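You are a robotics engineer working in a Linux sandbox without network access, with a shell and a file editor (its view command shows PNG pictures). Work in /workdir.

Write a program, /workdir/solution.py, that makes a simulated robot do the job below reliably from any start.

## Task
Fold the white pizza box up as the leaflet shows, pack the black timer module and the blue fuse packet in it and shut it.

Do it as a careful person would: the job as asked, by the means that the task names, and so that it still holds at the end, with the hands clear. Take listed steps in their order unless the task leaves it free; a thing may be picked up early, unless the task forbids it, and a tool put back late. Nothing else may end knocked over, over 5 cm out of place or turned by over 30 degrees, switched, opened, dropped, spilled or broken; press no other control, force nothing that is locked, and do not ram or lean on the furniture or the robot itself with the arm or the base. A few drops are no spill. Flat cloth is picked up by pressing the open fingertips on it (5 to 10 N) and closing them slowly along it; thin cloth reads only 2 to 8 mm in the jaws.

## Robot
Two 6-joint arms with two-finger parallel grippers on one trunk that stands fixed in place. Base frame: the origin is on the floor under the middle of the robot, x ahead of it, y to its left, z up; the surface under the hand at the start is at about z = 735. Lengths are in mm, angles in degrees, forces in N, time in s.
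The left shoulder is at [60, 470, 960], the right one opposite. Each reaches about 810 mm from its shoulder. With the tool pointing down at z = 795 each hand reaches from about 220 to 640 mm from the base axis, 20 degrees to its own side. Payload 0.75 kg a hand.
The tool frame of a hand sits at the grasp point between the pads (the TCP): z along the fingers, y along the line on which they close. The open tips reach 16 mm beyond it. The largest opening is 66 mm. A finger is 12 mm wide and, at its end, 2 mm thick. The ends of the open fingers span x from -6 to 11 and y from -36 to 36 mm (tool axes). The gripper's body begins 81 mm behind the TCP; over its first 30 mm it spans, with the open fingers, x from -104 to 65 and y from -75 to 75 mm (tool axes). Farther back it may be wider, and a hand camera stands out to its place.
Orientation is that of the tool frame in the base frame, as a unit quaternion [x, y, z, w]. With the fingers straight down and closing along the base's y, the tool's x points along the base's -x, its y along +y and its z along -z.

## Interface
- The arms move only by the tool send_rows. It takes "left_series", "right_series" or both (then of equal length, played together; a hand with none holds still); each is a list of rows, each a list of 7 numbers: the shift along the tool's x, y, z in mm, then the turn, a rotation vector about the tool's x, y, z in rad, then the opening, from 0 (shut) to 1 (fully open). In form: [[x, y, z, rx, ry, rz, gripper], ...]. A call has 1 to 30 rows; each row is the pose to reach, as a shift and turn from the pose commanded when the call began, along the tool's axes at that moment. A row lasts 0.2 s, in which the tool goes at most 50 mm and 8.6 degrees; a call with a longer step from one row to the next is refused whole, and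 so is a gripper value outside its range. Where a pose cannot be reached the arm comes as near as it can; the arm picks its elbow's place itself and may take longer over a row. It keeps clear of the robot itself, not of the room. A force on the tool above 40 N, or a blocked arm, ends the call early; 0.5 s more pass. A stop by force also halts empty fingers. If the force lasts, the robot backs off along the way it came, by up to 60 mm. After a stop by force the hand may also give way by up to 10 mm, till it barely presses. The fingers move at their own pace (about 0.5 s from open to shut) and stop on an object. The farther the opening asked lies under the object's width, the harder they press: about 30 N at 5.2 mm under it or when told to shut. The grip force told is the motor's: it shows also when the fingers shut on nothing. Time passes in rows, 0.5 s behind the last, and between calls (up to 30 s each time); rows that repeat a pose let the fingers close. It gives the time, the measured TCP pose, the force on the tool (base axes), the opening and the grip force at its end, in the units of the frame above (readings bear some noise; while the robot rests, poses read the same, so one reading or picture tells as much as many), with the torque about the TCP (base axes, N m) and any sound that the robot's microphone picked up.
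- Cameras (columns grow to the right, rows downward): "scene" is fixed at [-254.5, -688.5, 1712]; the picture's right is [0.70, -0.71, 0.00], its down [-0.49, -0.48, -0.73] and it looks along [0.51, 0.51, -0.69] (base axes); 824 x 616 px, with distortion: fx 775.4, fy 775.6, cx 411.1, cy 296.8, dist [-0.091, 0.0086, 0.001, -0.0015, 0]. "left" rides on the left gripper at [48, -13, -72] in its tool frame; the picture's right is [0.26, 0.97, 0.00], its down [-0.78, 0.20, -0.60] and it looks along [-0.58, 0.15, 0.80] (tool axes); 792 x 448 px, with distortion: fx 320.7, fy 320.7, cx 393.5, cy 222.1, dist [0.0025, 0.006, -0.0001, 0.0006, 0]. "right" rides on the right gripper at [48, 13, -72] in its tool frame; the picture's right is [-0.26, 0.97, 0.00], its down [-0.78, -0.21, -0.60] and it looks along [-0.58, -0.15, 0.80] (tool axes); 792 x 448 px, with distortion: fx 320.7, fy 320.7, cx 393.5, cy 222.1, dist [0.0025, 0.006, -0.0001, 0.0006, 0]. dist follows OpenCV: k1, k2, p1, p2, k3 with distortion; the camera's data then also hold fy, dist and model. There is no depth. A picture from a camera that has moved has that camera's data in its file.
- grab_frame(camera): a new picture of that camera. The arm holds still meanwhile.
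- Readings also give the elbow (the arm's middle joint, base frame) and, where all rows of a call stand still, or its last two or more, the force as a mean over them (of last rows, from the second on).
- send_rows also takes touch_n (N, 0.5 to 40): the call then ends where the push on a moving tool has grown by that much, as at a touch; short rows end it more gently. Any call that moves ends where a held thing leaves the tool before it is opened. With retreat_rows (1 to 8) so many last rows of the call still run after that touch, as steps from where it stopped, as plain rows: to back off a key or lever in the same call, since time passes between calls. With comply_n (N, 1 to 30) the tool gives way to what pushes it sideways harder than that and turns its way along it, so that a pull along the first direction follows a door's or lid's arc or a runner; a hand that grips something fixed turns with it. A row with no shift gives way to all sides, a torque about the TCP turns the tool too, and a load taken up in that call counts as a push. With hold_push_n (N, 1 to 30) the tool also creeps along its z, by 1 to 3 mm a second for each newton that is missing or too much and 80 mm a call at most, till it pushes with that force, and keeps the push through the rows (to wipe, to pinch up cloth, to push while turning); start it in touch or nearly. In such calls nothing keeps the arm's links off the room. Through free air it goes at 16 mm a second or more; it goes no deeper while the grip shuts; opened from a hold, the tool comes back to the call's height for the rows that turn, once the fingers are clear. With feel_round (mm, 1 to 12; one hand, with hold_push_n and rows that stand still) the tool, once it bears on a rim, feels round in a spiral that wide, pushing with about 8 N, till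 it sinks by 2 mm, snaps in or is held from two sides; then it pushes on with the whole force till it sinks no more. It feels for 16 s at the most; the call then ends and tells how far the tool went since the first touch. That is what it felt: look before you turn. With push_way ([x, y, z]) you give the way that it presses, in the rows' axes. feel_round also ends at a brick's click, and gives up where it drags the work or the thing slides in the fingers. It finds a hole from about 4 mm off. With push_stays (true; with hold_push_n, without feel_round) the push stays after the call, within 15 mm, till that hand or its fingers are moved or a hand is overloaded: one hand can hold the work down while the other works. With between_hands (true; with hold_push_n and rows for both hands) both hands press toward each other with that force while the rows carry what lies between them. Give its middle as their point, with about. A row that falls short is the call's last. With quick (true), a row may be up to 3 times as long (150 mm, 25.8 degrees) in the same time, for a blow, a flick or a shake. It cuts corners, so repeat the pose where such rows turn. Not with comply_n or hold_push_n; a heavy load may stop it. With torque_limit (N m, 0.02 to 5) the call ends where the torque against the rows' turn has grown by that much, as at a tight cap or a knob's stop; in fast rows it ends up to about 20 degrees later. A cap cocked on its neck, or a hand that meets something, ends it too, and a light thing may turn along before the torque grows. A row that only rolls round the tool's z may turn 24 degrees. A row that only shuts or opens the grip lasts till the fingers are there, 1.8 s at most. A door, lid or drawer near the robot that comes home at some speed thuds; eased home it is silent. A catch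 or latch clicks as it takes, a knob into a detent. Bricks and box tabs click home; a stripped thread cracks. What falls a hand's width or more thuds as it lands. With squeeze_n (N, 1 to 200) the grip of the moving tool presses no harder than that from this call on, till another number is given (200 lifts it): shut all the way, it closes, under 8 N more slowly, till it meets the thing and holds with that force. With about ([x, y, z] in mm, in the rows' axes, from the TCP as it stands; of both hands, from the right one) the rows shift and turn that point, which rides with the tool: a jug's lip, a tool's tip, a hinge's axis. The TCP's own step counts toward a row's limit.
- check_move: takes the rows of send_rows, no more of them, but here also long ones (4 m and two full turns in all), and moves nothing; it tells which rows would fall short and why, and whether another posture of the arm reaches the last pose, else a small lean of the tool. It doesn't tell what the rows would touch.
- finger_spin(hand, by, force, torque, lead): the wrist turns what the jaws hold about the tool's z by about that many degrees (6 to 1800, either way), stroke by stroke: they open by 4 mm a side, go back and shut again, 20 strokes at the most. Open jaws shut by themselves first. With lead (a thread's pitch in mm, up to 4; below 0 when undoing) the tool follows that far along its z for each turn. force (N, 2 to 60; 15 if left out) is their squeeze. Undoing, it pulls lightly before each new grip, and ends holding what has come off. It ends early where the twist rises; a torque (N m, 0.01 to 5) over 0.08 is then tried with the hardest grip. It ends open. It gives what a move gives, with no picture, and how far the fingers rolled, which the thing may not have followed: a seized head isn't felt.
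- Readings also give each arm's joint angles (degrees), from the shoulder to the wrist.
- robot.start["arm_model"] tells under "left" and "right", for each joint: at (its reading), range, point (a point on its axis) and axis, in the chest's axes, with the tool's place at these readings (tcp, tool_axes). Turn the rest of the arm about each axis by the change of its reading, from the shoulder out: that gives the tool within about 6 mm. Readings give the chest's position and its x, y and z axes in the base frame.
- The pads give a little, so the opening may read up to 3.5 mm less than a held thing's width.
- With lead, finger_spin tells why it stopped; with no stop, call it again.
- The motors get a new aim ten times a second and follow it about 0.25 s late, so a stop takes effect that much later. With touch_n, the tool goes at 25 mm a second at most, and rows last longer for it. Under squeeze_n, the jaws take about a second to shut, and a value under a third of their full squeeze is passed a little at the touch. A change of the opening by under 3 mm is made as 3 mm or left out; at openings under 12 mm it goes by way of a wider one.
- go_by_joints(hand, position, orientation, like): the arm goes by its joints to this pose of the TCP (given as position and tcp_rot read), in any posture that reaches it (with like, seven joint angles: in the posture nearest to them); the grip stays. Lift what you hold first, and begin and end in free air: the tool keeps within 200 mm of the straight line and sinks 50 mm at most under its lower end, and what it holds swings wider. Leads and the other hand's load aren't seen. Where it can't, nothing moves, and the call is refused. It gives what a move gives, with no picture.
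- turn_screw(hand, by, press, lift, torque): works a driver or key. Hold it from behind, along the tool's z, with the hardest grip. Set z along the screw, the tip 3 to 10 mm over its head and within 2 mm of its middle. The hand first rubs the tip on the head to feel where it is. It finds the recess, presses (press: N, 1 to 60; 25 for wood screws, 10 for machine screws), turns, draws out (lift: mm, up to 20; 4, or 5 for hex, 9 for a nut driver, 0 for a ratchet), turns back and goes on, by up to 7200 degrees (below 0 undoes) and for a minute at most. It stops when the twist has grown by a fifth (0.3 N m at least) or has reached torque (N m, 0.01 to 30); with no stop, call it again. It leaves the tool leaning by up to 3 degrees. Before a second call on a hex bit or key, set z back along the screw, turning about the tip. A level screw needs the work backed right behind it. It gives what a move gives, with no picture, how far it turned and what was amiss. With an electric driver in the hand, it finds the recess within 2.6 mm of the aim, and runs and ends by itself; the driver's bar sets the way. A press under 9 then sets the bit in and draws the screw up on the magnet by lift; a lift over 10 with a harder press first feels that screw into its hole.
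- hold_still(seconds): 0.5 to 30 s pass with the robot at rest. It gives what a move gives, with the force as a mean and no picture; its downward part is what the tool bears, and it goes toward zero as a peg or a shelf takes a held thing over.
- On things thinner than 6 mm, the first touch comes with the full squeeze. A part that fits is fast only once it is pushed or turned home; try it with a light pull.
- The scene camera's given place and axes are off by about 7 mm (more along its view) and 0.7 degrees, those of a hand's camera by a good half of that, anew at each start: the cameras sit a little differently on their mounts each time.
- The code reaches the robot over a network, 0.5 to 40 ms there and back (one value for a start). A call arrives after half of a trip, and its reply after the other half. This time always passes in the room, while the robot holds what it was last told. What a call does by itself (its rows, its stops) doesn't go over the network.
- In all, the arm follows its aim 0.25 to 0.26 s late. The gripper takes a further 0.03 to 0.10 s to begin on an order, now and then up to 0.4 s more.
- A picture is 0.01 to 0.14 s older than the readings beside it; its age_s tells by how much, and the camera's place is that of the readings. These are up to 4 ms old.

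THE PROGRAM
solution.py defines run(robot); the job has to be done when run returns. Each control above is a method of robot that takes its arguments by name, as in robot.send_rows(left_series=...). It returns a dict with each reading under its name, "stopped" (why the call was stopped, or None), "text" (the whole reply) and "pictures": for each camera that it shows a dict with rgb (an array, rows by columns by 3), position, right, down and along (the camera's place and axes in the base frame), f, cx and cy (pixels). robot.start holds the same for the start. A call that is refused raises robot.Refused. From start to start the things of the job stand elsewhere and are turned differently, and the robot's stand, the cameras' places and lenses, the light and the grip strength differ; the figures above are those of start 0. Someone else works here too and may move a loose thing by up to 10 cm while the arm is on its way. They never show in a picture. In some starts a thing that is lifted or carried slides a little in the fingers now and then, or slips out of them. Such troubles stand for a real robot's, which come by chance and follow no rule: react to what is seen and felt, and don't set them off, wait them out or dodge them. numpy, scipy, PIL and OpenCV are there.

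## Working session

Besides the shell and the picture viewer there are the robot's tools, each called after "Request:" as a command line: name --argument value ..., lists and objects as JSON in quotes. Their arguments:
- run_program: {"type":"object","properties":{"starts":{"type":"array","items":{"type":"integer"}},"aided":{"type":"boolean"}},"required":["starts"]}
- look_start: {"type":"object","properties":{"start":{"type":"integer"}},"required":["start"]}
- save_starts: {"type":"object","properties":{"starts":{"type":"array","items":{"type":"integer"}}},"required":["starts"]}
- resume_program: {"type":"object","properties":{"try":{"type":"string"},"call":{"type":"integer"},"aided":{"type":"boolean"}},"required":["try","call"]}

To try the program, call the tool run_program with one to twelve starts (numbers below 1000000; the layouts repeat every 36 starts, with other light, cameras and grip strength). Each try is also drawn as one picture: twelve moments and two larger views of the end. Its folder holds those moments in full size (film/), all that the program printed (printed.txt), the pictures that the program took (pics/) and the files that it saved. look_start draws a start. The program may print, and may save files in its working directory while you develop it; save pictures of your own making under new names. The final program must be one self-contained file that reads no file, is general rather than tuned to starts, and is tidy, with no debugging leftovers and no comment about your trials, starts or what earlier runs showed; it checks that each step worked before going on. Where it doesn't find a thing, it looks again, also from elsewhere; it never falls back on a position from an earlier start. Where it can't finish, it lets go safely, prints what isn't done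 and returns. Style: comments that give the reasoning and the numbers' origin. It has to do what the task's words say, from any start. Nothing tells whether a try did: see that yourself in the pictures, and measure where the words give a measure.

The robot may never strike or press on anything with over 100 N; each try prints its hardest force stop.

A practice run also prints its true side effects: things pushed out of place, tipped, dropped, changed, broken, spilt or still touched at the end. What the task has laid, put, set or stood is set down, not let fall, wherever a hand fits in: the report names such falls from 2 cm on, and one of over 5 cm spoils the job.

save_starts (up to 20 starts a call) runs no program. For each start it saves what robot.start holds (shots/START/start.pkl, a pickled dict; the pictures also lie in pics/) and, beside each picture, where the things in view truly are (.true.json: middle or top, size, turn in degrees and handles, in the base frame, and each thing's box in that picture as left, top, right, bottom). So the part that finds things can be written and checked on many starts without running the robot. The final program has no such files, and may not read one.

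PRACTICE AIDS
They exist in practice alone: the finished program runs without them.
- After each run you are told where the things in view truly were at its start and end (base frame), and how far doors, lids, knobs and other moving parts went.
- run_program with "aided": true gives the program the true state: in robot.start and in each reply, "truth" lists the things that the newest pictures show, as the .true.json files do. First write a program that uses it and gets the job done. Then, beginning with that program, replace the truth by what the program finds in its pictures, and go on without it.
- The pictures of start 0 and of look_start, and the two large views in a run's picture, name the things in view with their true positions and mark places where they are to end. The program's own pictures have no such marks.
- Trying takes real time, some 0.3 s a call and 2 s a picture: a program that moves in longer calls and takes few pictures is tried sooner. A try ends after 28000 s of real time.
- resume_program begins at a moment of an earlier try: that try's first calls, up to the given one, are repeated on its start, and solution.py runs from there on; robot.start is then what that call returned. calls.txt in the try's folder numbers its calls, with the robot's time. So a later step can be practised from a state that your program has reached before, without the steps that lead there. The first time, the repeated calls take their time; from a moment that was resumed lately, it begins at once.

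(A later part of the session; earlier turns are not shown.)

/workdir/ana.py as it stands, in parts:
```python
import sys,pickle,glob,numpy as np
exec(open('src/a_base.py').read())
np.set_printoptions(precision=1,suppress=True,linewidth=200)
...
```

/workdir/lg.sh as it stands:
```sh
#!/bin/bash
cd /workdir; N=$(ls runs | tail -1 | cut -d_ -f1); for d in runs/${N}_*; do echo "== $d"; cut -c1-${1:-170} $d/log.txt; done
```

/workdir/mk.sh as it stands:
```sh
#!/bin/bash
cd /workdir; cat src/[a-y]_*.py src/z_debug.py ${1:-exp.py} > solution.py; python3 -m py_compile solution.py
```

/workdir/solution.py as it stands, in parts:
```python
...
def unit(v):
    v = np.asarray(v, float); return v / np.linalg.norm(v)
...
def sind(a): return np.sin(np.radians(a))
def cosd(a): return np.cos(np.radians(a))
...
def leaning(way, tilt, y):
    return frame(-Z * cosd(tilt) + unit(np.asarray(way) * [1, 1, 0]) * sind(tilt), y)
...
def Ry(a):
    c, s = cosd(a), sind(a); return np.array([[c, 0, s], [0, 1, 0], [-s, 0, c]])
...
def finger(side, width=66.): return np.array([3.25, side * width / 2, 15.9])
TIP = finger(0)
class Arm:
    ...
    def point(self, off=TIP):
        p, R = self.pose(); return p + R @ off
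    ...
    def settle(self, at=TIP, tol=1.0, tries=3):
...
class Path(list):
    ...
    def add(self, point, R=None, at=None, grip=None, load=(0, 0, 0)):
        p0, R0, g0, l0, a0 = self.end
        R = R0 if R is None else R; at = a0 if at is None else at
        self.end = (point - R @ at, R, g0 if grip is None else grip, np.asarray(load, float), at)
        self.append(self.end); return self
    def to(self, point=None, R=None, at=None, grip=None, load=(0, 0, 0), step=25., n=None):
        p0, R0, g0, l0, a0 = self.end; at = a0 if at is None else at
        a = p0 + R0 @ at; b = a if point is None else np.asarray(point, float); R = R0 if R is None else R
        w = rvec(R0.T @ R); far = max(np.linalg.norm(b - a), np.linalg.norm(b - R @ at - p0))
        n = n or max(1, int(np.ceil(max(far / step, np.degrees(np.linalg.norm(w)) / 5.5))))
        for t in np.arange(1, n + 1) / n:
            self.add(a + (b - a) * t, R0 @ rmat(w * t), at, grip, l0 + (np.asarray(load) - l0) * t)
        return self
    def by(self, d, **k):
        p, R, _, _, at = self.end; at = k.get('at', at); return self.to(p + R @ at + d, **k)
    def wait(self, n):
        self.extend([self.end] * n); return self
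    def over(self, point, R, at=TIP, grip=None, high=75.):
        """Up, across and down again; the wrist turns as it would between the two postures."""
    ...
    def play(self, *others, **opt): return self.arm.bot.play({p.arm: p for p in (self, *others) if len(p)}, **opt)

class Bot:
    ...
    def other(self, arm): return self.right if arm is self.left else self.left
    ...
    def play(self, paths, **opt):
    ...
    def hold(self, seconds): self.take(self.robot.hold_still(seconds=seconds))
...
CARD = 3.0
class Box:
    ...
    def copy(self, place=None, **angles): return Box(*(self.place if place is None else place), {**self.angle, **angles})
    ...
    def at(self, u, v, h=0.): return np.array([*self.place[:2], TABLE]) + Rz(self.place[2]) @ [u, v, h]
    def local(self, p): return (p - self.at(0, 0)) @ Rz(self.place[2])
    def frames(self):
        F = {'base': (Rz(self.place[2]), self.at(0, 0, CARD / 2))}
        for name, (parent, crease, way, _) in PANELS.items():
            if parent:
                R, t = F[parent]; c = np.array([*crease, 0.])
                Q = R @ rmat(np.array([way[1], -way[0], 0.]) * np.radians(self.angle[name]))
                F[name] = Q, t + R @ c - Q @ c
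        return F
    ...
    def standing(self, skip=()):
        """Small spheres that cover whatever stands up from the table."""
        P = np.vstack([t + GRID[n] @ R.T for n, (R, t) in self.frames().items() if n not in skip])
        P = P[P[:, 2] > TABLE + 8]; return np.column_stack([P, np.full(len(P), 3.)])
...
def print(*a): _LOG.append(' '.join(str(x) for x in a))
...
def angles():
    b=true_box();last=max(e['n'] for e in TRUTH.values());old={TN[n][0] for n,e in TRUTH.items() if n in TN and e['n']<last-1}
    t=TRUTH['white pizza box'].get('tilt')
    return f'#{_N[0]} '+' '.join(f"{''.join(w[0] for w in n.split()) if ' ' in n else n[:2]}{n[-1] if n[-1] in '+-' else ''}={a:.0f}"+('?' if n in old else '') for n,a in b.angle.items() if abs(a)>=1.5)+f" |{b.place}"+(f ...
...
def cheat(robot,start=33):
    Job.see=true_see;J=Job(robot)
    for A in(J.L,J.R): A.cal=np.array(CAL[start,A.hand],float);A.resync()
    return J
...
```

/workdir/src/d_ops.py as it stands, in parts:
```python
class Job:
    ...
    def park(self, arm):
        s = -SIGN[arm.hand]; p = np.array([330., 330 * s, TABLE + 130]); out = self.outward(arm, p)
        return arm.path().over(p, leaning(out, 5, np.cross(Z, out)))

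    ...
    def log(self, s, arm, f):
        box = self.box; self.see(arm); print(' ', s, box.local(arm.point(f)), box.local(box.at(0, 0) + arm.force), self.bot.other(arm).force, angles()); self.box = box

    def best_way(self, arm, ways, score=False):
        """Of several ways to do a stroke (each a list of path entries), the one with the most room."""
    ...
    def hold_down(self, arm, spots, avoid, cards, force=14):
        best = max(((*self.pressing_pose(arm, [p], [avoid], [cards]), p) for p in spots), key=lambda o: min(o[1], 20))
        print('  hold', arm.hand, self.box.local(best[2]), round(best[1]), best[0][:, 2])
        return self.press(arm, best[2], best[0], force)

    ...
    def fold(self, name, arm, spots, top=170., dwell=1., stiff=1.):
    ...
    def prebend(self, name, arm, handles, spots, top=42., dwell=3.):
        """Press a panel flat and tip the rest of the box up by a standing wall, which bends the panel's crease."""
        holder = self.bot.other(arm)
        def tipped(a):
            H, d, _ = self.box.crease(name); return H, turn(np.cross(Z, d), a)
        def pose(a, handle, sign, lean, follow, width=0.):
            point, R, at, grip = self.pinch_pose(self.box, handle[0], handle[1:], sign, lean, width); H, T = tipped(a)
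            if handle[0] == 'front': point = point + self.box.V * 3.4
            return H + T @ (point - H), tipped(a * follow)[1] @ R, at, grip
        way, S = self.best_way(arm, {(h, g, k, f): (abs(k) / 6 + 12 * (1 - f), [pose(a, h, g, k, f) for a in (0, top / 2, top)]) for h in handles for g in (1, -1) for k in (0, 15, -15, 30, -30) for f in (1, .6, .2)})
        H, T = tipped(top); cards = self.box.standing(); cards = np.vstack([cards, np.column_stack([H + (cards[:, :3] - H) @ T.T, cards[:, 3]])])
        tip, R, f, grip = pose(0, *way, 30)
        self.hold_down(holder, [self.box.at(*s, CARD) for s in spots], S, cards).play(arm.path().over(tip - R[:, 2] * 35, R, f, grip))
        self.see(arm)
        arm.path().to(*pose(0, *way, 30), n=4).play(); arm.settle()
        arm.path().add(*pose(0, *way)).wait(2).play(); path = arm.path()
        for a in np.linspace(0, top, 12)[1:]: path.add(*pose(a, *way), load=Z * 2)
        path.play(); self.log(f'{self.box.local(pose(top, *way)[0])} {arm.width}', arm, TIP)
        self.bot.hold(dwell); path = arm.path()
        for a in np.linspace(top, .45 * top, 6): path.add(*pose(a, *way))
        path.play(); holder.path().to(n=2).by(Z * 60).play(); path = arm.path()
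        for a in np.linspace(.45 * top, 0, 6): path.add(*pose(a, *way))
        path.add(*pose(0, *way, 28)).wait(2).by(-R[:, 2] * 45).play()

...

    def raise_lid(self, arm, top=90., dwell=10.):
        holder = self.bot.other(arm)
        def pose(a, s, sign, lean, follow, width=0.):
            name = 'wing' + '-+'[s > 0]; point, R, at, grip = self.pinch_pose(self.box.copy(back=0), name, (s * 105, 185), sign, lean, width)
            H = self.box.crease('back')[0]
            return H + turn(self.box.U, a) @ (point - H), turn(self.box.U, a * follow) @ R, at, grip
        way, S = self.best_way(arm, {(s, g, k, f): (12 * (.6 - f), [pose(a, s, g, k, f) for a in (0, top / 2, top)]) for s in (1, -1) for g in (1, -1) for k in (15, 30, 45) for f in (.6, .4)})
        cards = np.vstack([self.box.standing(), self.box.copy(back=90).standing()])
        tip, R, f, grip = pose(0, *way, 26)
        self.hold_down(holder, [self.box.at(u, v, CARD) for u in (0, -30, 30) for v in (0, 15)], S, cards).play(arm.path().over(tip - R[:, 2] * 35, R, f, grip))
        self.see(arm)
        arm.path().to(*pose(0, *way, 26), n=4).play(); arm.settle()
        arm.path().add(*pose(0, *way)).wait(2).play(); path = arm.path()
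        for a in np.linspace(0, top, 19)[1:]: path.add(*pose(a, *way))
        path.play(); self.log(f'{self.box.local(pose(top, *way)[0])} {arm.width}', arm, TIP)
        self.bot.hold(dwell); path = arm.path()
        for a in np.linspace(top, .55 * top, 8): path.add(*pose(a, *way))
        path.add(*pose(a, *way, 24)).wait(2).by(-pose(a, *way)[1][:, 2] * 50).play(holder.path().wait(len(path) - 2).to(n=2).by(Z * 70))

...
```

```bash
cd /workdir && python3 - <<'E'
s=open('src/d_ops.py').read()
i=s.index("    def raise_lid(")
s=s[:i]+'''    def raise_lid(self, arm, top=92., dwell=8.):
        holder = self.bot.other(arm)
        def pose(a, sign, skew):
            V = self.box.V; box = self.box.copy(back=a * .93, lid=a * .07); Q, t = box.frames()['lid']; tilt = np.interp(a, [0, 30, 70], [36, 30, 18])
            corner = t + Q @ [0, 218.5, -CARD / 2]; Qf, tf = box.frames()['flap']; on = tf + Qf @ [0, 217.7 + 8, -CARD / 2]
            k = np.interp(a, [40, 70], [0, 1]); tip = on * (1 - k) + k * (corner - 13 * (V * sind(tilt + 5) + Z * cosd(tilt + 5)))
            return tip, leaning(-V, tilt, sign * V) @ Ry(skew), finger(sign), 1., Q[:, 2] * np.interp(a, [0, 15], [0, 1.8]) - Q[:, 1] * np.interp(a, [0, 40, 60], [2, 2, 0])
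        way, S = self.best_way(arm, {(s, k): (abs(k) / 5, [pose(a, s, k) for a in (0, top / 2, top)]) for s in (1, -1) for k in self.SKEWS})
        cards = np.vstack([self.box.standing(), self.box.copy(back=90).standing()]); V = self.box.V
        tip, R, f, grip, _ = pose(0, *way)
        self.hold_down(holder, [self.box.at(u, v, CARD) for u in (0, -30, 30) for v in (0, 15)], S, cards).play(arm.path().over(tip + V * 22 + Z * 55, R, f, grip, 100))
        self.see(arm); tip, R, f, grip, load = pose(0, *way)
        arm.path().to(tip + V * 16, R, f).play(); arm.settle(f)
        path = arm.path().to(tip, at=f, n=3, load=load); lo = 0
        for hi in (20, 45, top):
            for a in np.linspace(lo, hi, int((hi - lo) / 4) + 2)[1:]: path.add(*pose(a, *way))
            path.play(); self.log(f'{hi} {self.box.local(pose(hi, *way)[0])}', arm, f); path = arm.path(); lo = hi
        self.bot.hold(dwell)
        for a in np.arange(top - 8, 35, -8): path.add(*pose(a, *way)[:4])
        path.by(V * 12).by(Z * 70).play(holder.path().wait(len(path) - 2).to(n=2).by(Z * 70))

    def shut(self, arm):
        tucker = self.bot.other(arm); a0 = self.box.angle['back'] + self.box.angle['lid'] * .7; U, V = self.box.U, self.box.V
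        def pose(a, sign, skew):
            Q, t = self.box.copy(back=min(a, 90), lid=max(a - 90, 0)).frames()['lid']; n = Q[:, 2]; r = np.interp(a, [92, 120], [100, 55])
            tip = t + Q @ [0, 104.7 + r, -CARD / 2]
            if a < 81: tip = t + Q @ [0, 217.7, -CARD / 2] - 13 * (V * sind(9) + Z * cosd(9))
            width = np.interp(a, [160, 170], [60, 66])
            load = unit(n - Z * np.interp(a, [70, 95], [0, .6])) * np.interp(a, [a0, 90, 100, 120], [0, 2, 3, 4.5])
            return tip, leaning(-V, 30, sign * V) @ Ry(skew), finger(-sign, width + 2), width / 66, load
        way, S = self.best_way(arm, {(s, k): (abs(k) / 5, [pose(a, s, k) for a in (a0, 90, 135, 180)]) for s in (1, -1) for k in self.SKEWS})
        def front(v, h, sign, skew): return self.box.at(0, v, h), leaning(V, 45, sign * V) @ Ry(skew), TIP, 0.
        tuck, _ = self.best_way(tucker, {(s, k): (abs(k) / 5, [front(v, h, s, k) for v, h in ((-56, 46), (-85, 75), (-45, 55))]) for s in (1, -1) for k in self.SKEWS})
        tip, R, f, grip, _ = pose(a0, *way); spot, RT, _, _ = front(-56, 46.5, *tuck)
        tucker.path().over(spot + Z * 12, RT, TIP, 0).play(arm.path().over(tip + V * 22 + Z * 10, R, f, grip, 170)); tucker.settle()
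        tucker.path().to(spot, load=-Z * 14, n=4).play(); self.log('hold', tucker, TIP)
        path = arm.path().to(tip, at=f, n=3); lo = a0
        for hi in (90, 120, 148, 158):
            for a in np.linspace(lo, hi, int((hi - lo) / 4) + 2)[1:]: path.add(*pose(a, *way))
            path.play(); self.log(f'{hi} {self.box.local(pose(hi, *way)[0])}', arm, pose(hi, *way)[2]); path = arm.path(); lo = hi
            if hi == 148: tucker.path().to(n=2).by(Z * 6).by(-V * 35 + Z * 8).to(self.box.at(0, -88, 78)).play()
        tucker.settle(); tip, R, f, grip, load = pose(158, *way); back = finger(way[0], grip * 66); F = 0; lift = 0
        for v, h, a, F0 in ((-66, 73, 158, 1), (-58, 68, 159, 3), (-52, 64, 160, 2), (-49, 62, 160, 1), (-49, 61, 160, 0), (-49.5, 55, 163, 0), (-50, 50, 166, 0)):
            F += F0; tip, R, f, grip, load = pose(a, *way)
            tucker.path().to(self.box.at(0, v, h + lift), load=V * F, n=2).play(arm.path().to(tip, R, f, grip, load=load - V * F, n=2))
            got = self.box.local(tucker.point()); wall = self.box.local(arm.point(finger(way[0], grip * 66)))
            miss = (v - 63) - (got[1] - wall[1]); print('  tuck', v, h, round(F, 1), got, wall, round(miss, 1)); self.log('', tucker, TIP)
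            if v > -60: F += .2 * miss; lift += .7 * (h - got[2])
        tucker.path().to(n=2).by(-V * 25 + Z * 5).play(arm.path().to(load=load, n=2)); self.log('left', arm, f)
        path = arm.path()
        for a in (170, 174, 178, 181): path.add(*pose(a, *way)[:4], -Z * 6)
        path.play(); self.log('down', arm, f)
        for F in (10, 14):
            arm.path().to(load=-Z * F, n=2).wait(2).play(); self.log(f'press {F}', arm, f)
        self.bot.hold(10); arm.path().to(n=2).by(Z * 8 + V * 3, n=3).play(); self.log('8 up', arm, f)
        arm.path().by(Z * 45 + V * 10, n=5).play(); self.log('53 up', arm, f)
'''
open('src/d_ops.py','w').write(s)
E
cat > exp.py <<'E'
def main(robot):
    J=cheat(robot);J.edge=245;L,R=J.L,J.R;J.see(L);J.see(R);print(angles())
    J.fold('flap',L,[(0,140),(0,125),(-40,130)],97,8);J.see(L);print(angles())
    J.park(L).play(J.park(R));J.see()
    J.prebend('wing+',R,[('front',-65,-84)],[(106,170)],50);J.see(R);print(angles())
    J.prebend('wing-',R,[('front',65,-84)],[(-106,170)],50);J.see(R);print(angles())
    J.fold('wing+',L,[(-20,130),(-50,130),(10,125)],155,12);J.see(L);print(angles())
    J.fold('wing-',R,[(10,150),(30,170),(10,130)],160,12);J.see(R);print(angles())
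    J.park(L).play(J.park(R));J.see();print(angles())
    J.raise_lid(L);J.see(L);print(angles())
    J.park(L).play(J.park(R));J.see();print(angles())
    J.shut(L);J.park(L).play(J.park(R));J.bot.hold(10);J.see(L);print(angles())
E
sed -i "s/for f in (1, .6, .2)})/for f in (1, .6)})/" src/d_ops.py; ./mk.sh; cat runs/038*/solution.py | sed -n '/^def main/,$p'
```

```text
def main(robot):
    J=cheat(robot);J.edge=245;L,R=J.L,J.R;J.see(L);J.see(R);print(angles())
    J.prebend('wing+',R,[('front',-65,-84)],[(106,170)],50);J.see(L);print(angles())
    J.prebend('wing-',R,[('front',65,-84)],[(-106,170)],50);J.see(L);print(angles())
    J.fold('wing+',L,[(-20,130),(-50,130),(10,125)],155,12);J.see(L);print(angles())
    J.park(L).play(J.park(R));J.see()
    J.fold('wing-',R,[(10,150),(30,170),(10,130)],155,12);J.see(R);print(angles())
    J.park(L).play(J.park(R));J.see();print(angles())
```

Request:
resume_program --try "037_start33" --call 280 --aided true

```text
start 33: the program ran to its end; ended at 598 s after 123 calls; force stops 0; side effects: ship box roll is still touched; ship box lid is still touched; ship box flap is still touched; picture: runs/040_start33/film.png
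truly, at the start (base frame, mm): white pizza box middle [401.0, 39.0, 736.0], turned -3.0 degrees; black timer module middle [427.0, -329.0, 752.0], turned -172.0 degrees; white pizza box inside top [401.0, 41.0, 738.0], turned -3.0 degrees; blue fuse packet middle [416.0, -250.0, 752.0], turned -172.0 degrees; white pizza box left side middle [288.0, 46.0, 736.0], turned to 0.0 degrees (shut 90.0, open 0.0); white pizza box left back ear middle [293.0, 128.0, 736.0], turned to 0.0 degrees (shut 90.0, open 0.0); white pizza box back wall middle [405.0, 122.0, 736.0], turned to -0.0 degrees (shut 90.0, open 0.0); white pizza box front wall middle [396.0, -44.0, 736.0], turned to -0.0 degrees (shut 90.0, open 0.0); white pizza box left front ear middle [283.0, -39.0, 736.0], turned to -0.0 degrees (shut 90.0, open 0.0); white pizza box wall top middle [394.0, -69.0, 736.0], turned to -0.0 degrees (shut 90.0, open 0.0); white pizza box inner wall middle [393.0, -93.0, 736.0], turned to 0.0 degrees (shut 90.0, open 0.0); white pizza box left lid wing middle [308.0, 209.0, 736.0], turned to 0.0 degrees (shut 90.0, open 0.0); white pizza box lid middle [410.0, 200.0, 736.0], turned to -0.0 degrees (shut 90.0, open 0.0); white pizza box right side middle [514.0, 32.0, 736.0], turned to 0.0 degrees (shut 90.0, open 0.0); small goods board middle [421.0, -284.0, 739.0], turned -172.0 degrees; white pizza box right back ear middle [518.0, 115.0, 736.0], turned to 0.0 degrees (shut 90.0, open 0.0)
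truly, at the end (base frame, mm): white pizza box middle [454.0, -28.0, 736.0], turned 16.0 degrees; black timer module middle [427.0, -329.0, 752.0], turned -172.0 degrees; white pizza box inside top [453.0, -26.0, 738.0], turned 16.0 degrees; blue fuse packet middle [416.0, -250.0, 752.0], turned -172.0 degrees; white pizza box wall top middle [469.0, -83.0, 780.0], turned to 79.2 degrees (shut 90.0, open 0.0); white pizza box lid flap middle [447.0, -4.0, 817.0], turned to 93.2 degrees (shut 90.0, open 0.0); white pizza box lid middle [434.0, 41.0, 782.0], turned to 126.2 degrees (shut 90.0, open 0.0); white pizza box front wall middle [470.0, -87.0, 758.0], turned to 90.6 degrees (shut 90.0, open 0.0); white pizza box inner wall middle [468.0, -80.0, 759.0], turned to 99.7 degrees (shut 90.0, open 0.0); white pizza box back wall middle [431.0, 53.0, 736.0], turned to -0.0 degrees (shut 90.0, open 0.0); white pizza box right lid wing middle [517.0, 50.0, 776.0], turned to 109.7 degrees (shut 90.0, open 0.0); white pizza box left lid wing middle [359.0, 5.0, 776.0], turned to 107.3 degrees (shut 90.0, open 0.0); white pizza box right back ear middle [521.0, 29.0, 758.0], turned to 151.5 degrees (shut 90.0, open 0.0); white pizza box left back ear middle [366.0, -15.0, 758.0], turned to 153.4 degrees (shut 90.0, open 0.0); white pizza box right side middle [542.0, -3.0, 758.0], turned to 89.4 degrees (shut 90.0, open 0.0); white pizza box left side middle [365.0, -53.0, 758.0], turned to 88.6 degrees (shut 90.0, open 0.0)
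truly, parts that move: white pizza box left side turns from 90 (shut) to 0 (open) degrees: 0 at the start, 0 to 90.8 on the way, 88.6 at the end; white pizza box left back ear turns from 90 (shut) to 0 (open) degrees: 0 at the start, 0 to 153.4 on the way, 153.4 at the end; white pizza box back wall turns from 90 (shut) to 0 (open) degrees: -0 at the start, -5.3 to 33 on the way, -0 at the end; white pizza box front wall turns from 90 (shut) to 0 (open) degrees: -0 at the start, -0 to 90.6 on the way, 90.6 at the end; white pizza box left front ear turns from 90 (shut) to 0 (open) degrees: -0 at the start, -0 to 90 on the way, 89.5 at the end; white pizza box wall top turns from 90 (shut) to 0 (open) degrees: -0 at the start, -0 to 92.3 on the way, 79.2 at the end; white pizza box inner wall turns from 90 (shut) to 0 (open) degrees: 0 at the start, 0 to 100.9 on the way, 99.7 at the end; white pizza box left lid wing turns from 90 (shut) to 0 (open) degrees: 0 at the start, 0 to 157.2 on the way, 107.3 at the end
 *way)[0])}', arm, pose(hi, *way)[2]); path = arm.path(); lo = hi
    ~~~~~~~~~^^
  File "solution.py", line 194, in play
    def play(self, *others, **opt): return self.arm.bot.play({p.arm: p for p in (self, *others) if len(p)}, **opt)
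                                           ~~~~~~~~~~~~~~~~~^^^^^^^^^^^^^^^^^^^^^^^^^^^^^^^^^^^^^^^^^^^^^^^^^^^^^^
  File "solution.py", line 212, in play
    while i < len(paths[a]):
                  ~~~~~^^^
KeyError: <<run_path>.Arm object at 0x7f9caf9ece10>
```

```bash
cd /workdir && ./lg.sh 230 | head -40
```

```text
== runs/040_start33
#6 fr=89 to=90 in=89 fl=15 si-=90 fe-=90 be-=86 si+=90? be+=86 |[446.4 -23.9  17.1]
  way left (1, 15) 22
  hold right [-40. 130.   3.] 25 [ 0.6  0.3 -0.8]
  top [  0.  216.3  24.7] [  2.1 218.7  26.3] [1.3 0.4 1.8] [-3.5 -6.7 22.9] #13 fr=89? to=90 in=89 fl=89 si-=90 fe-=90 be-=86 si+=90 be+=86 |[446.2 -24.3  16.6]
#17 fr=89? to=90 in=89 fl=52 si-=90 fe-=90 be-=86 si+=89 be+=86 |[446.3 -23.2  16.5]
  way right (('front', -65, -84), 1, -30, 0.6) 1
  hold left [106. 170.   3.] 30 [ 0.3  0.1 -0.9]
  [  6.6 -58.4 132.3] 10.2 [  2.3 -60.7 128. ] [-9.7 -5.7 -4. ] [-2.4  1.3 20.8] #30 fr=90 to=81 in=99 ba=-5 li=11 fl=52 si-=89 fe-=90 be-=85 si+=89? fe+=90 be+=86 wi+=34 |[491.1 -11.7  26.2] t35
#36 fr=89 to=80 in=99 fl=51 si-=88 fe-=90 be-=85 si+=89? fe+=90 be+=86 wi+=16 |[447.2 -26.2  14.8]
  way right (('front', 65, -84), -1, -30, 1) 12
  hold left [-106.  170.    3.] 29 [ 0.3 -0.2 -0.9]
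  [ -6.6 -58.3 132.3] 8.4 [ -6.1 -57.7 134.3] [ 0.6  1.2 -0.1] [-5.5  7.2 31. ] #47 fr=90 to=80 in=101 ba=-2 fl=51 si-=88 fe-=90? be-=85 wi-=48 si+=89 fe+=90 be+=86 wi+=16 |[403.7 -38.8  10.4] t49
#53 fr=89 to=78 in=100 fl=51 si-=88 fe-=90? be-=85 wi-=21 si+=89 fe+=90 be+=86 wi+=16 |[448.2 -28.6  15.5]
  way left (-1, 30) 16
  hold right [-20. 130.   3.] 23 [ 0.3  0.4 -0.9]
  top [ 65.8 173.   13. ] [ 67.9 173.6  14.1] [0.4 1.7 3.9] [-1.7 -4.2 20.5] #64 fr=89 to=78 in=100 fl=51 si-=88 fe-=90? be-=85 wi-=21 si+=89 fe+=90? be+=86 wi+=158 |[448.8 -27.4  16. ]
#68 fr=89 to=78 in=100 fl=51 si-=88 fe-=90? be-=85 wi-=21 si+=89 fe+=90? be+=86 wi+=96 |[449.  -26.9  15.9]
  way right (1, -30) 3
  hold left [ 30. 170.   3.] 17 [ 0.2 -0.6 -0.8]
  top [-64.9 173.   11.1] [-66.7 176.4  14.6] [2.3 5.  2.1] [-4.8  5.3 24.6] #79 fr=89 to=78 in=100? fl=51 si-=88 fe-=90? be-=85 wi-=157 si+=89 fe+=90? be+=86 wi+=96 |[449.8 -27.7  16. ]
#83 fr=89 to=78 in=100? fl=51 si-=88 fe-=90? be-=85 wi-=93 si+=89 fe+=90? be+=86 wi+=96 |[450.2 -28.3  15.8]
#85 fr=89 to=78 in=100 fl=51 si-=88 fe-=90? be-=85 wi-=93 si+=89 fe+=90? be+=86? wi+=96 |[450.1 -28.3  15.8]
  way left (1, 0) 19
  hold right [0. 0. 3.] 18 [ 0.2  0.3 -0.9]
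  20 [  0.  212.6  61. ] [  0.1 210.4  62.4] [ 0.2  2.6 -2.5] [-5.5 -7.8 24.4] #95 fr=89 to=78 in=100 ba=12 li=11 fl=53 si-=88 fe-=90? be-=85 wi-=93? si+=89 fe+=90 be+=86 wi+=96 |[450.4 -28.2  15.8]
  45 [  0.  173.3 115. ] [ -0.6 172.1 117.3] [-3.4  6.4  2. ] [-4.4 -6.7 22.6] #98 fr=89 to=78 in=100 ba=33 li=15 fl=58 si-=88 fe-=90? be-=85 wi-=93? si+=89 fe+=90 be+=86 wi+=96 |[450.4 -28.1  15.9]
  92.0 [  0.   57.3 146.4] [ -2.4  55.  147.6] [-3.3  7.2 -0.2] [-5.3 -6.6 23.4] #101 fr=89 to=78 in=100 ba=31 li=68 fl=58 si-=88 fe-=90? be-=85 wi-=93 si+=89 fe+=90? be+=86 wi+=96 |[450.6 -28.1  15.8]
#105 fr=89 to=78 in=100 ba=9 li=36 fl=52 si-=88 fe-=90? be-=85 wi-=93 si+=89 fe+=90 be+=86 wi+=96 |[451.8 -26.1  15.9]
#107 fr=89 to=78 in=100 ba=9 li=36 fl=52 si-=88 fe-=90? be-=85 wi-=93 si+=89? fe+=90? be+=86 wi+=96 |[451.9 -26.1  15.9]
  way left (1, 0) 21
  way right (1, 0) 23
  hold [ -2.5 -57.2  46.8] [-0.5 -2.7 19.9] [0.8 0.2 1.5] #114 fr=91 to=78 in=100 ba=9? li=36 fl=52 si-=88 fe-=90? be-=85 wi-=93 si+=89 fe+=90 be+=86 wi+=96 |[451.9 -26.1  15.9]
  90 [  0.   63.  144.7] [ -1.1  62.8 143.8] [-1.7  3.9  1.3] [-2.9 -2.1 21.7] #117 fr=91 to=78 in=100 ba=26 li=73 fl=52 si-=89 fe-=90? be-=85 wi-=93 si+=89 fe+=90? be+=86 wi+=96 |[452.  -26.   15.9]
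  120 [ 0.  35.3 93.1] [-1.4 33.2 99.9] [-2.9  9.1 14.4] [-2.1 -3.3 19.8] #120 fr=91 to=78 in=100 ba=15 li=92 fl=99 si-=89 fe-=90? be-=92 wi-=93 si+=89 fe+=90? be+=91 wi+=96 |[451.9 -26.1  15.9]
  [stopped] 121 stopped in row 7 (left hand): the held thing left the tool; the commanded pose is now the measured one
Traceback (most recent call last):
  File "solution.py", line 597, in run
    try: main(_Spy(robot))
         ~~~~^^^^^^^^^^^^^
```

View /workdir/runs/040_start33/film.png

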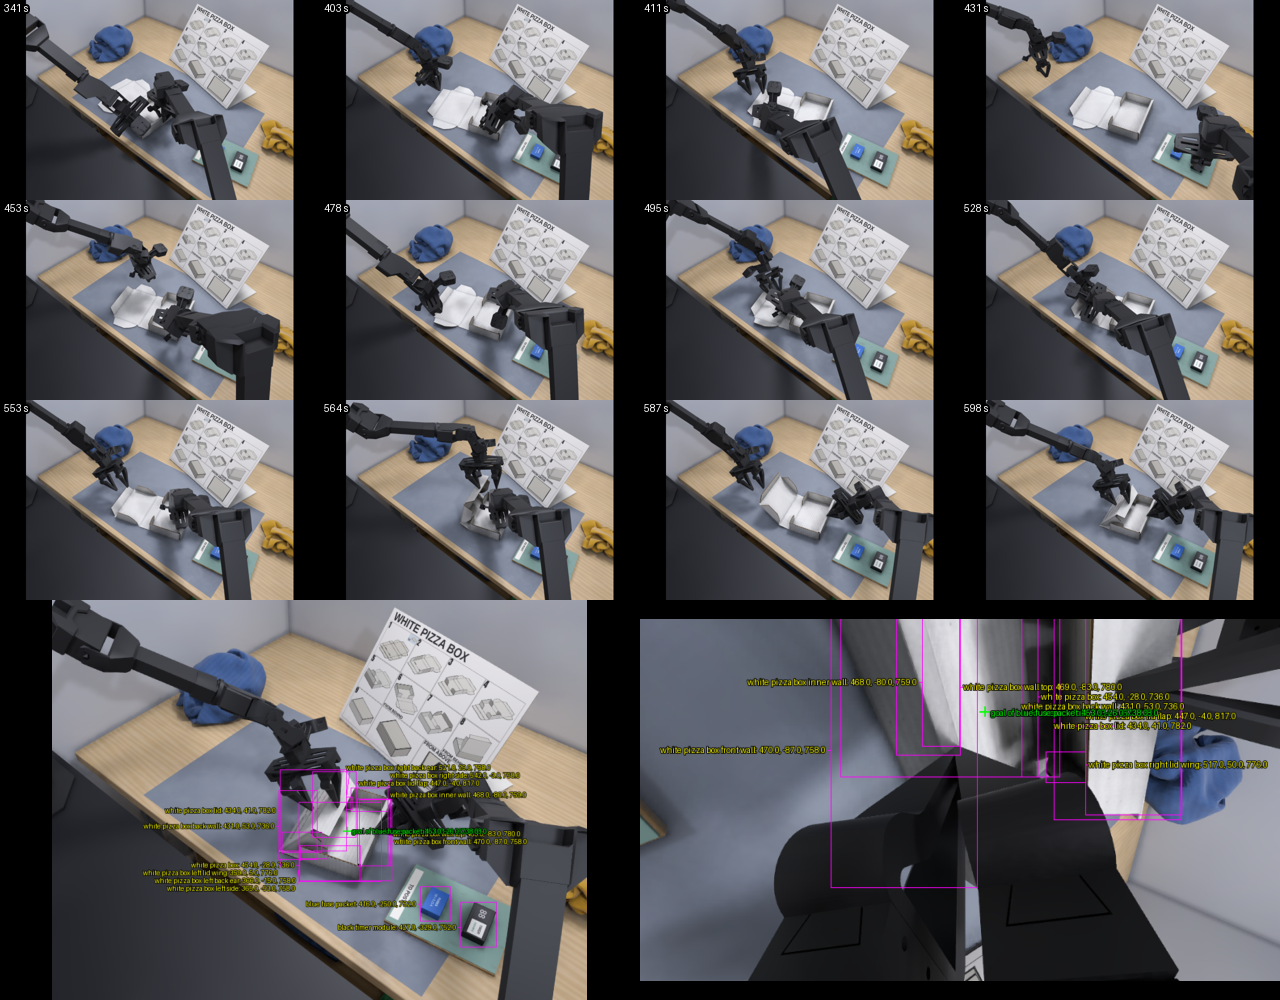

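```bash
cd /workdir && python3 - <<'E'
s=open('src/a_base.py').read()
s=s.replace("""        i = 0
        while i < len(paths[a]):""","""        i, n = 0, len(paths[a])
        while i < n:""")
open('src/a_base.py','w').write(s)
s=open('src/d_ops.py').read()
s=s.replace("""            corner = t + Q @ [0, 218.5, -CARD / 2]; Qf, tf = box.frames()['flap']; on = tf + Qf @ [0, 217.7 + 8, -CARD / 2]
            k = np.interp(a, [40, 70], [0, 1]); tip = on * (1 - k) + k * (corner - 13 * (V * sind(tilt + 5) + Z * cosd(tilt + 5)))
            return tip, leaning(-V, tilt, sign * V) @ Ry(skew), finger(sign), 1., Q[:, 2] * np.interp(a, [0, 15], [0, 1.8]) - Q[:, 1] * np.interp(a, [0, 40, 60], [2, 2, 0])
""","""            Qf, tf = box.frames()['flap']; tip = tf + Qf @ [0, 217.7 + 8, -CARD / 2] + Q[:, 1] * np.interp(a, [0, 90], [1, 3.5])
            return tip, leaning(-V, tilt, sign * V) @ Ry(skew), finger(sign), 1., Q[:, 2] * np.interp(a, [0, 15], [0, 1.8])
""").replace("box = self.box.copy(back=a * .93, lid=a * .07); Q, t = box.frames()['lid']; tilt = np.interp(a, [0, 30, 70], [36, 30, 18])","box = self.box.copy(back=min(a, 90), lid=max(a - 90, 0)); Q, t = box.frames()['lid']; tilt = np.interp(a, [0, 30, 70], [38, 30, 18])")
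s=s.replace("def raise_lid(self, arm, top=92.","def raise_lid(self, arm, top=100.")
s=s.replace("""n = Q[:, 2]; r = np.interp(a, [92, 120], [100, 55])
            tip = t + Q @ [0, 104.7 + r, -CARD / 2]
            if a < 81: tip = t + Q @ [0, 217.7, -CARD / 2] - 13 * (V * sind(9) + Z * cosd(9))
            width = np.interp(a, [160, 170], [60, 66])
            load = unit(n - Z * np.interp(a, [70, 95], [0, .6])) * np.interp(a, [a0, 90, 100, 120], [0, 2, 3, 4.5])
            return tip, leaning(-V, 30, sign * V) @ Ry(skew), finger(-sign, width + 2), width / 66, load
""","""n = Q[:, 2]; r = np.interp(a, [80, 140, 148], [100, 104, 55])
            tip = t + Q @ [0, 104.7 + r, -CARD / 2]
            if a < 81: tip = t + Q @ [0, 217.7, -CARD / 2] - np.interp(a, [a0, 81], [16, 13]) * (V * sind(9) + Z * cosd(9))
            width = np.interp(a, [160, 170], [60, 66]); tilt = np.interp(a, [100, 135, 148, 158], [30, 22, 22, 30])
            load = unit(n - Z * np.interp(a, [100, 140], [0, 1])) * np.interp(a, [a0, 90, 140, 148], [0, 2, 2.8, 5])
            return tip, leaning(-V, tilt, sign * V) @ Ry(skew), finger(-sign, width + 2), width / 66, load
""").replace("for hi in (90, 120, 148, 158):\n            for a in np.linspace(lo, hi, int((hi - lo) / 4) + 2)","for hi in (90, 140, 148, 158):\n            for a in np.linspace(lo, hi, int((hi - lo) / (1 if hi == 148 else 4)) + 2)")
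s=s.replace("""        arm.path().add(*pose(0, *way)).wait(2).play(); path = arm.path()
        for a in np.linspace(0, top, 12)""","""        arm.path().add(*pose(0, *way)).wait(2).play(squeeze_n=6); path = arm.path()
        for a in np.linspace(0, top, 12)""").replace("path.add(*pose(0, *way, 28)).wait(2).by(-R[:, 2] * 45).play()","path.add(*pose(0, *way, 28)).wait(2).by(-R[:, 2] * 45).play(squeeze_n=200)")
s=s.replace("for f in (1, .6)})","for f in (1, .6, .2)})")
open('src/d_ops.py','w').write(s)
E
sed -i "/J.fold('flap'/d" exp.py; ./mk.sh; sed -n 295,299p runs/040*/calls.txt
```

```text
295 426.9 s send_rows
296 426.9 s grab_frame
297 427.0 s grab_frame
298 431.0 s send_rows
299 431.0 s grab_frame
```

Request:
resume_program --try "040_start33" --call 297 --aided true

```text
start 33: the program ran to its end; ended at 640 s after 152 calls; force stops 0; side effects: none; picture: runs/041_start33/film.png
truly, at the start (base frame, mm): white pizza box middle [401.0, 39.0, 736.0], turned -3.0 degrees; black timer module middle [427.0, -329.0, 752.0], turned -172.0 degrees; white pizza box inside top [401.0, 41.0, 738.0], turned -3.0 degrees; blue fuse packet middle [416.0, -250.0, 752.0], turned -172.0 degrees; white pizza box left side middle [288.0, 46.0, 736.0], turned to 0.0 degrees (shut 90.0, open 0.0); white pizza box left back ear middle [293.0, 128.0, 736.0], turned to 0.0 degrees (shut 90.0, open 0.0); white pizza box back wall middle [405.0, 122.0, 736.0], turned to -0.0 degrees (shut 90.0, open 0.0); white pizza box front wall middle [396.0, -44.0, 736.0], turned to -0.0 degrees (shut 90.0, open 0.0); white pizza box left front ear middle [283.0, -39.0, 736.0], turned to -0.0 degrees (shut 90.0, open 0.0); white pizza box wall top middle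 [394.0, -69.0, 736.0], turned to -0.0 degrees (shut 90.0, open 0.0); white pizza box inner wall middle [393.0, -93.0, 736.0], turned to 0.0 degrees (shut 90.0, open 0.0); white pizza box left lid wing middle [308.0, 209.0, 736.0], turned to 0.0 degrees (shut 90.0, open 0.0); white pizza box lid middle [410.0, 200.0, 736.0], turned to -0.0 degrees (shut 90.0, open 0.0); white pizza box right side middle [514.0, 32.0, 736.0], turned to 0.0 degrees (shut 90.0, open 0.0); small goods board middle [421.0, -284.0, 739.0], turned -172.0 degrees; white pizza box right back ear middle [518.0, 115.0, 736.0], turned to 0.0 degrees (shut 90.0, open 0.0)
truly, at the end (base frame, mm): white pizza box middle [457.0, -25.0, 736.0], turned 16.0 degrees; black timer module middle [427.0, -329.0, 752.0], turned -172.0 degrees; blue fuse packet middle [416.0, -250.0, 752.0], turned -172.0 degrees; small goods board middle [421.0, -284.0, 739.0], turned -172.0 degrees; white pizza box wall top middle [473.0, -81.0, 780.0], turned to 85.1 degrees (shut 90.0, open 0.0); white pizza box left side middle [369.0, -49.0, 758.0], turned to 89.8 degrees (shut 90.0, open 0.0); white pizza box front wall middle [474.0, -84.0, 758.0], turned to 89.3 degrees (shut 90.0, open 0.0); white pizza box left lid wing middle [374.0, -43.0, 762.0], turned to 94.2 degrees (shut 90.0, open 0.0); white pizza box inner wall middle [472.0, -77.0, 759.0], turned to 93.9 degrees (shut 90.0, open 0.0); white pizza box lid flap middle [471.0, -73.0, 760.0], turned to 85.4 degrees (shut 90.0, open 0.0); yellow towel middle [609.0, -437.0, 759.0], its own corners [[627.0, -353.0, 738.0], [683.0, -443.0, 740.0], [641.0, -587.0, 748.0], [632.0, -372.0, 775.0]], 24% lying open; white pizza box back wall middle [440.0,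 36.0, 758.0], turned to 87.2 degrees (shut 90.0, open 0.0); white pizza box lid middle [456.0, -18.0, 778.0], turned to 94.1 degrees (shut 90.0, open 0.0); blue t-shirt middle [626.0, 517.0, 781.0], its own corners (two of the hem, then the upper outer ends) [[669.0, 615.0, 737.0], [650.0, 583.0, 736.0], [586.0, 614.0, 766.0], [600.0, 613.0, 739.0]], the middle of its top edge [605.0, 458.0, 814.0], 12% lying open; white pizza box right side middle [546.0, 0.0, 758.0], turned to 89.7 degrees (shut 90.0, open 0.0)
truly, parts that move: white pizza box left side turns from 90 (shut) to 0 (open) degrees: 0 at the start, 0 to 90.2 on the way, 89.8 at the end; white pizza box left back ear turns from 90 (shut) to 0 (open) degrees: 0 at the start, 0 to 90.1 on the way, 90 at the end; white pizza box back wall turns from 90 (shut) to 0 (open) degrees: -0 at the start, -1.3 to 90.6 on the way, 87.2 at the end; white pizza box front wall turns from 90 (shut) to 0 (open) degrees: -0 at the start, -0 to 90.7 on the way, 89.3 at the end; white pizza box left front ear turns from 90 (shut) to 0 (open) degrees: -0 at the start, -0 to 89.6 on the way, 89.5 at the end; white pizza box wall top turns from 90 (shut) to 0 (open) degrees: -0 at the start, -0 to 90.2 on the way, 85.1 at the end; white pizza box inner wall turns from 90 (shut) to 0 (open) degrees: 0 at the start, 0 to 94 on the way, 93.9 at the end; white pizza box left lid wing turns from 90 (shut) to 0 (open) degrees: 0 at the start, -0.1 to 160.7 on the way, 94.2 at the end
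```

```bash
cd /workdir && ./lg.sh 230 | sed -E 's/ (fe|si)[-+]=(8[89]|9[01])\??//g' | head -70
```

```text
== runs/041_start33
#6 fr=89 to=90 in=89 fl=52 be-=86 be+=86 |[446.3 -23.2  16.6]
  way right (('front', -65, -84), 1, -15, 0.2) 13
  hold left [106. 170.   3.] 30 [ 0.3  0.1 -0.9]
  [  6.6 -58.4 132.3] 13.9 [  2.8 -55.2 131.4] [-6.9 -3.1 -2.9] [-2.5  1.6 20.6] #17 fr=89 to=88 in=91 li=11 fl=52 be-=86 be+=86 wi+=30 |[490.3  -9.9  27.4] t33
#23 fr=89 to=87 in=92 fl=51 be-=85 be+=86 wi+=14 |[453.2 -24.   15.3]
  way right (('front', 65, -84), -1, -30, 1) 11
  hold left [-106.  170.    3.] 29 [ 0.3 -0.1 -0.9]
  [ -6.5 -58.4 132.3] 8.8 [ -5.9 -59.1 134.5] [-0.4  0.6  0.1] [-6.6  7.  31.1] #31 fr=89 to=87 in=94 fl=51 be-=85 wi-=45 be+=86 wi+=14 |[411.  -36.8  10.5] t48
#37 fr=89 to=85 in=94 fl=51 be-=85 wi-=20 be+=86 wi+=14 |[452.2 -25.2  15.5]
  way left (-1, 30) 15
  hold right [-20. 130.   3.] 23 [ 0.3  0.4 -0.9]
  top [ 65.8 173.   12.9] [ 67.9 173.2  13.8] [1.3 0.5 4.1] [-1.7 -3.8 20.9] #45 fr=89 to=85 in=94 fl=51 be-=85 wi-=20 be+=86 wi+=158 |[453.1 -23.5  16.2]
#49 fr=89 to=85 in=94 fl=51 be-=85 wi-=20 be+=86 wi+=97 |[453.9 -22.7  16.2]
  way right (1, -30) 4
  hold left [ 30. 170.   3.] 17 [ 0.2 -0.6 -0.8]
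  top [-64.9 173.   10.9] [-66.7 175.8  12.2] [2.3 4.1 1.5] [-5.3  5.4 24.2] #60 fr=89 to=85 in=94? fl=51 be-=85 wi-=161 be+=86 wi+=97 |[454.1 -23.3  16.1]
#64 fr=89 to=85 in=94? fl=51 be-=85 wi-=95 be+=86 wi+=97 |[455.  -24.2  16. ]
#66 fr=89 to=85 in=94 fl=51 be-=85 wi-=95 be+=86? wi+=97 |[455.1 -24.3  15.9]
  way left (1, 0) -1
  hold right [ 0. 15.  3.] 15 [ 0.1  0.5 -0.9]
  20 [ -0.  213.7  62.6] [  0.5 213.2  63.6] [ 0.1  0.5 -2.8] [-2.8 -4.3 21.8] #73 fr=89 to=85 in=94 ba=12 li=10 fl=51 be-=85 wi-=95 be+=86 wi+=97 |[455.1 -24.   16. ]
  45 [ -0.  174.2 121.7] [  0.4 173.9 122.7] [-2.7  5.9 -0.2] [-1.5 -3.6 21.9] #76 fr=89 to=85 in=94 ba=34 li=13 fl=51 be-=85 wi-=95 be+=86 wi+=97 |[455.3 -24.   16. ]
  100.0 [ -0.   35.  164.6] [ -0.3  33.8 166.5] [-3.3  8.8 -1.3] [-2.2 -2.5 20.9] #79 fr=89 to=85 in=94 ba=86 li=12 fl=52 be-=89 wi-=95 be+=89 wi+=97 |[455.3 -23.8  15.9]
#83 fr=89 to=85 in=94 ba=45 fl=52 be-=86 wi-=95 be+=87 wi+=97 |[455.9 -23.8  16. ]
#85 fr=89 to=85 in=94 ba=45 fl=52 be-=86 wi-=95 be+=87? wi+=97 |[456.  -23.7  16.1]
  way left (1, 0) 24
  way right (1, -15) 22
  hold [ -2.8 -57.4  46.9] [-5.4 -4.  23. ] [ 0.  -0.5  0.4] #92 fr=91 to=85 in=94 ba=45? fl=52 be-=86 wi-=95 be+=87 wi+=97 |[455.8 -23.9  15.9]
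  90 [ -0.   63.  145.4] [ -0.8  61.4 146.5] [-1.3  4.4 -0.1] [-2.7 -3.6 22. ] #95 fr=91 to=85 in=94 ba=87 li=6 fl=52 be-=89 wi-=95 be+=89 wi+=97 |[455.9 -23.7  16.2]
  140 [ -0.  -17.2 112.7] [ -1.8 -16.4 109.8] [-2.8  7.3  0.8] [-3.4 -4.  23.5] #98 fr=91 to=85 in=94 ba=91 li=50 fl=52 be-=90 wi-=95 be+=90 wi+=97 |[455.9 -23.6  16.1]
  148 [-0.  15.7 75.1] [-2.7 14.6 73.6] [ 2.3 -5.5  1.7] [-3.8 -4.  22.7] #101 fr=91 to=85 in=94 ba=91 li=59 fl=52 be-=90 wi-=95 be+=90 wi+=97 |[455.9 -23.7  16. ]
  158 [-0.  11.1 66.7] [-2.6 11.  64.8] [ 1.1 -4.3  1. ] [ 3.5  1.7 -1.1] #105 fr=89 to=85 in=94 ba=91 li=69 fl=52 be-=90? wi-=95 be+=90 wi+=97 |[456.3 -22.8  16.3]
  tuck -66 73 1 [ -1.3 -62.7  72.6] [-2.9 65.1 33.2] -1.2
   [ -1.3 -62.7  72.6] [-3.1 -1.1  2.7] [ 0.7 -1.  -0.9] #111 fr=89 to=85 in=94? ba=90 li=70 fl=53 be-=90? wi-=95 be+=90? wi+=97 |[456.2 -22.4  16.3]
  tuck -58 68 4 [ -0.1 -57.   67.4] [-2.7 63.8 33.9] -0.2
   [ -0.1 -57.   67.4] [-3.5 -5.3  1.2] [-3.   5.9  1.3] #114 fr=89 to=85 in=94? ba=90 li=70 fl=76 be-=90? wi-=95 be+=90? wi+=97 |[457.  -22.6  16.8]
  tuck -52 64 6.0 [  3.3 -51.9  67.8] [-2.1 63.2 34.1] 0.1
   [  3.3 -51.9  67.8] [-3.3 -8.5  3.6] [-5.4 11.8  7.2] #117 fr=89 to=85 in=94? ba=90 li=72 fl=90 be-=90? wi-=95 be+=90? wi+=97 |[457.6 -22.9  16.5]
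  tuck -49 62 7.0 [  2.  -45.5  63.8] [-2.6 62.3 33.9] -4.2
   [  2.  -45.5  63.8] [-2.4 -7.   3.3] [-5.3 10.6  2.1] #120 fr=89 to=85 in=94 ba=89 li=71 fl=117 be-=90? wi-=95 be+=90? wi+=97 |[457.3 -23.8  16.3]
  tuck -49 61 6.1 [  0.8 -44.1  60.6] [-3.2 61.2 34.4] -6.8
   [  0.8 -44.1  60.6] [-2.6 -4.9  1.4] [-2.6  4.2  5.5] #123 fr=89 to=85 in=94 ba=89 li=71 fl=121 be-=90? wi-=95 be+=90? wi+=97 |[456.8 -25.4  16.2]
  tuck -49.5 55 4.8 [  0.4 -43.6  53.9] [-2.4 61.9 30.9] -7.0
   [  0.4 -43.6  53.9] [-1.6 -4.   1.7] [0.1 2.4 7.6] #126 fr=89 to=85 in=94 ba=90 li=73 fl=123 be-=90? wi-=95 be+=90? wi+=97 |[457.1 -25.4  16.1]
  tuck -50 50 3.4 [ -0.5 -45.3  47. ] [-3.  62.7 26. ] -4.9
   [ -0.5 -45.3  47. ] [-1.5 -4.   0.7] [-0.2  1.3  6. ] #129 fr=89 to=85 in=94 ba=90 li=76 fl=121 be-=90? wi-=95 be+=90? wi+=97 |[456.6 -25.3  15.9]
  left [-4.3  9.3 54.1] [ 0.1 -0.7  3.4] [ 3.3  1.8 -2.6] #132 fr=89 to=85 in=94 ba=86 li=86 fl=91 be-=90? wi-=94 be+=90? wi+=96 |[456.  -25.3  15.8]
  down [-3.4  7.9 42.9] [-3.7  5.6  9.1] [ 3.3  2.7 -2.1] #135 fr=89 to=85 in=94 ba=91 li=93 fl=88 be-=90? wi-=94 be+=90? wi+=96? |[456.  -23.1  15.9]
  press 10 [-2.3  7.7 42. ] [ 0.2 -0.6 13.8] [ 2.8  1.  -2.9] #138 fr=89 to=85 in=94 ba=91 li=93 fl=88 be-=90? wi-=94 be+=90? wi+=96? |[456.9 -23.8  16. ]
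  press 14 [-2.7  8.  42.7] [-1.1 -0.4 18.1] [ 3.4  1.7 -2.5] #141 fr=89 to=85 in=94 ba=90 li=94 fl=87 be-=90? wi-=94 be+=90? wi+=96? |[456.9 -23.9  15.9]
  8 up [ 0.3 10.4 52.2] [ 2.4 -3.9 -2.1] [ 2.6  1.6 -1.1] #145 fr=89 to=85 in=94 ba=87 li=94 fl=85 be-=90? wi-=94 be+=90? wi+=96 |[457.4 -24.6  15.6]
  53 up [ 0.6 20.  97.9] [ 3.1 -4.3 -2.1] [ 0.7  1.  -2.4] #148 fr=89 to=85 in=94 ba=87 li=94 fl=85 be-=90? wi-=94 be+=90? wi+=96 |[457.4 -24.6  15.6]
#152 fr=89 to=85 in=94 ba=87 li=94 fl=85 be-=90? wi-=94 be+=90? wi+=96? |[457.4 -24.6  15.6]
```

View /workdir/runs/041_start33/film.png

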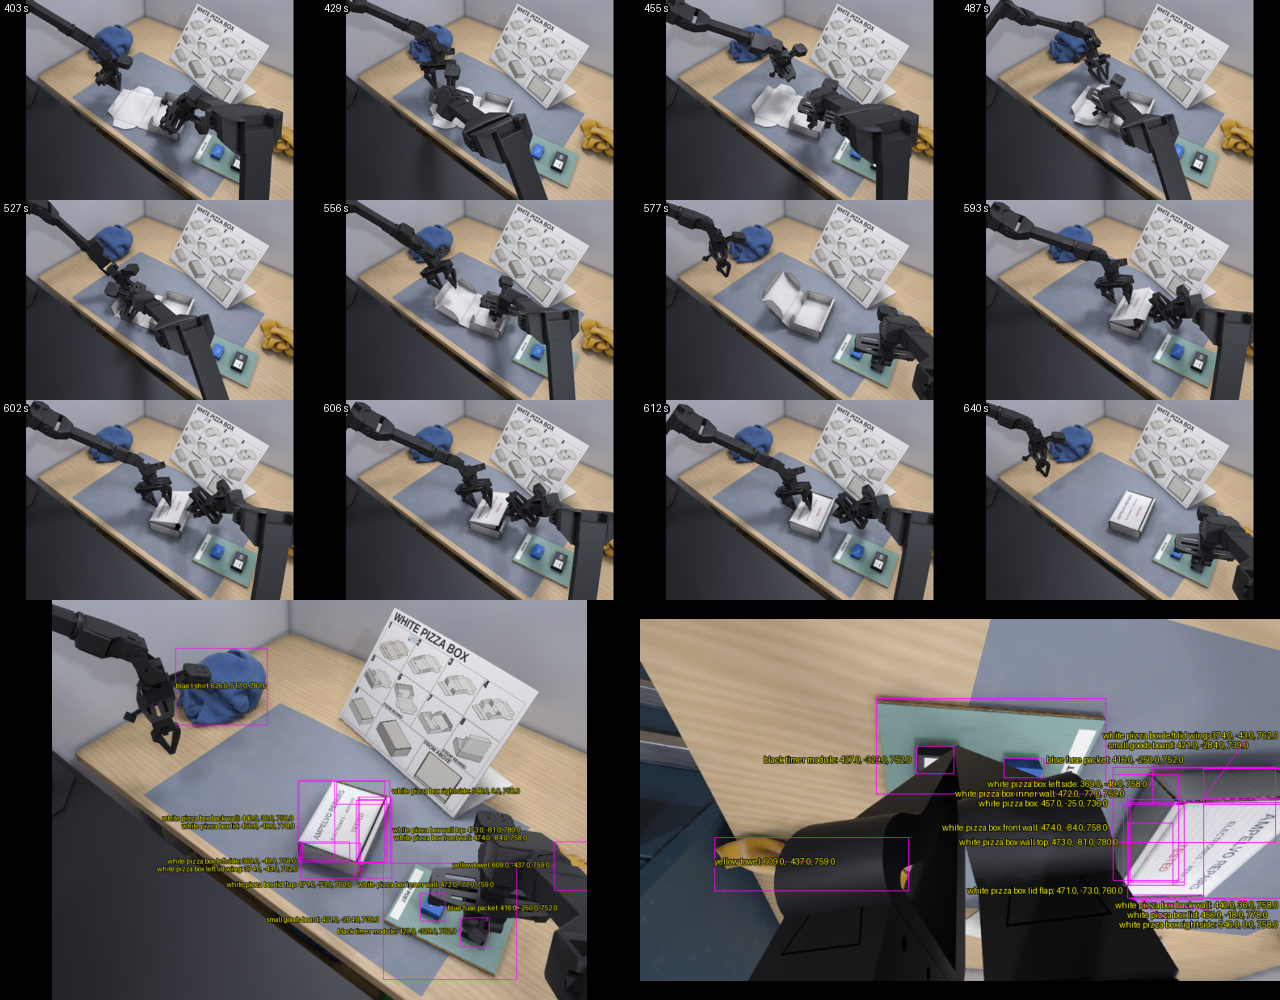

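```bash
cd /workdir; cp -r src src_041
```

```text
(no output)
```

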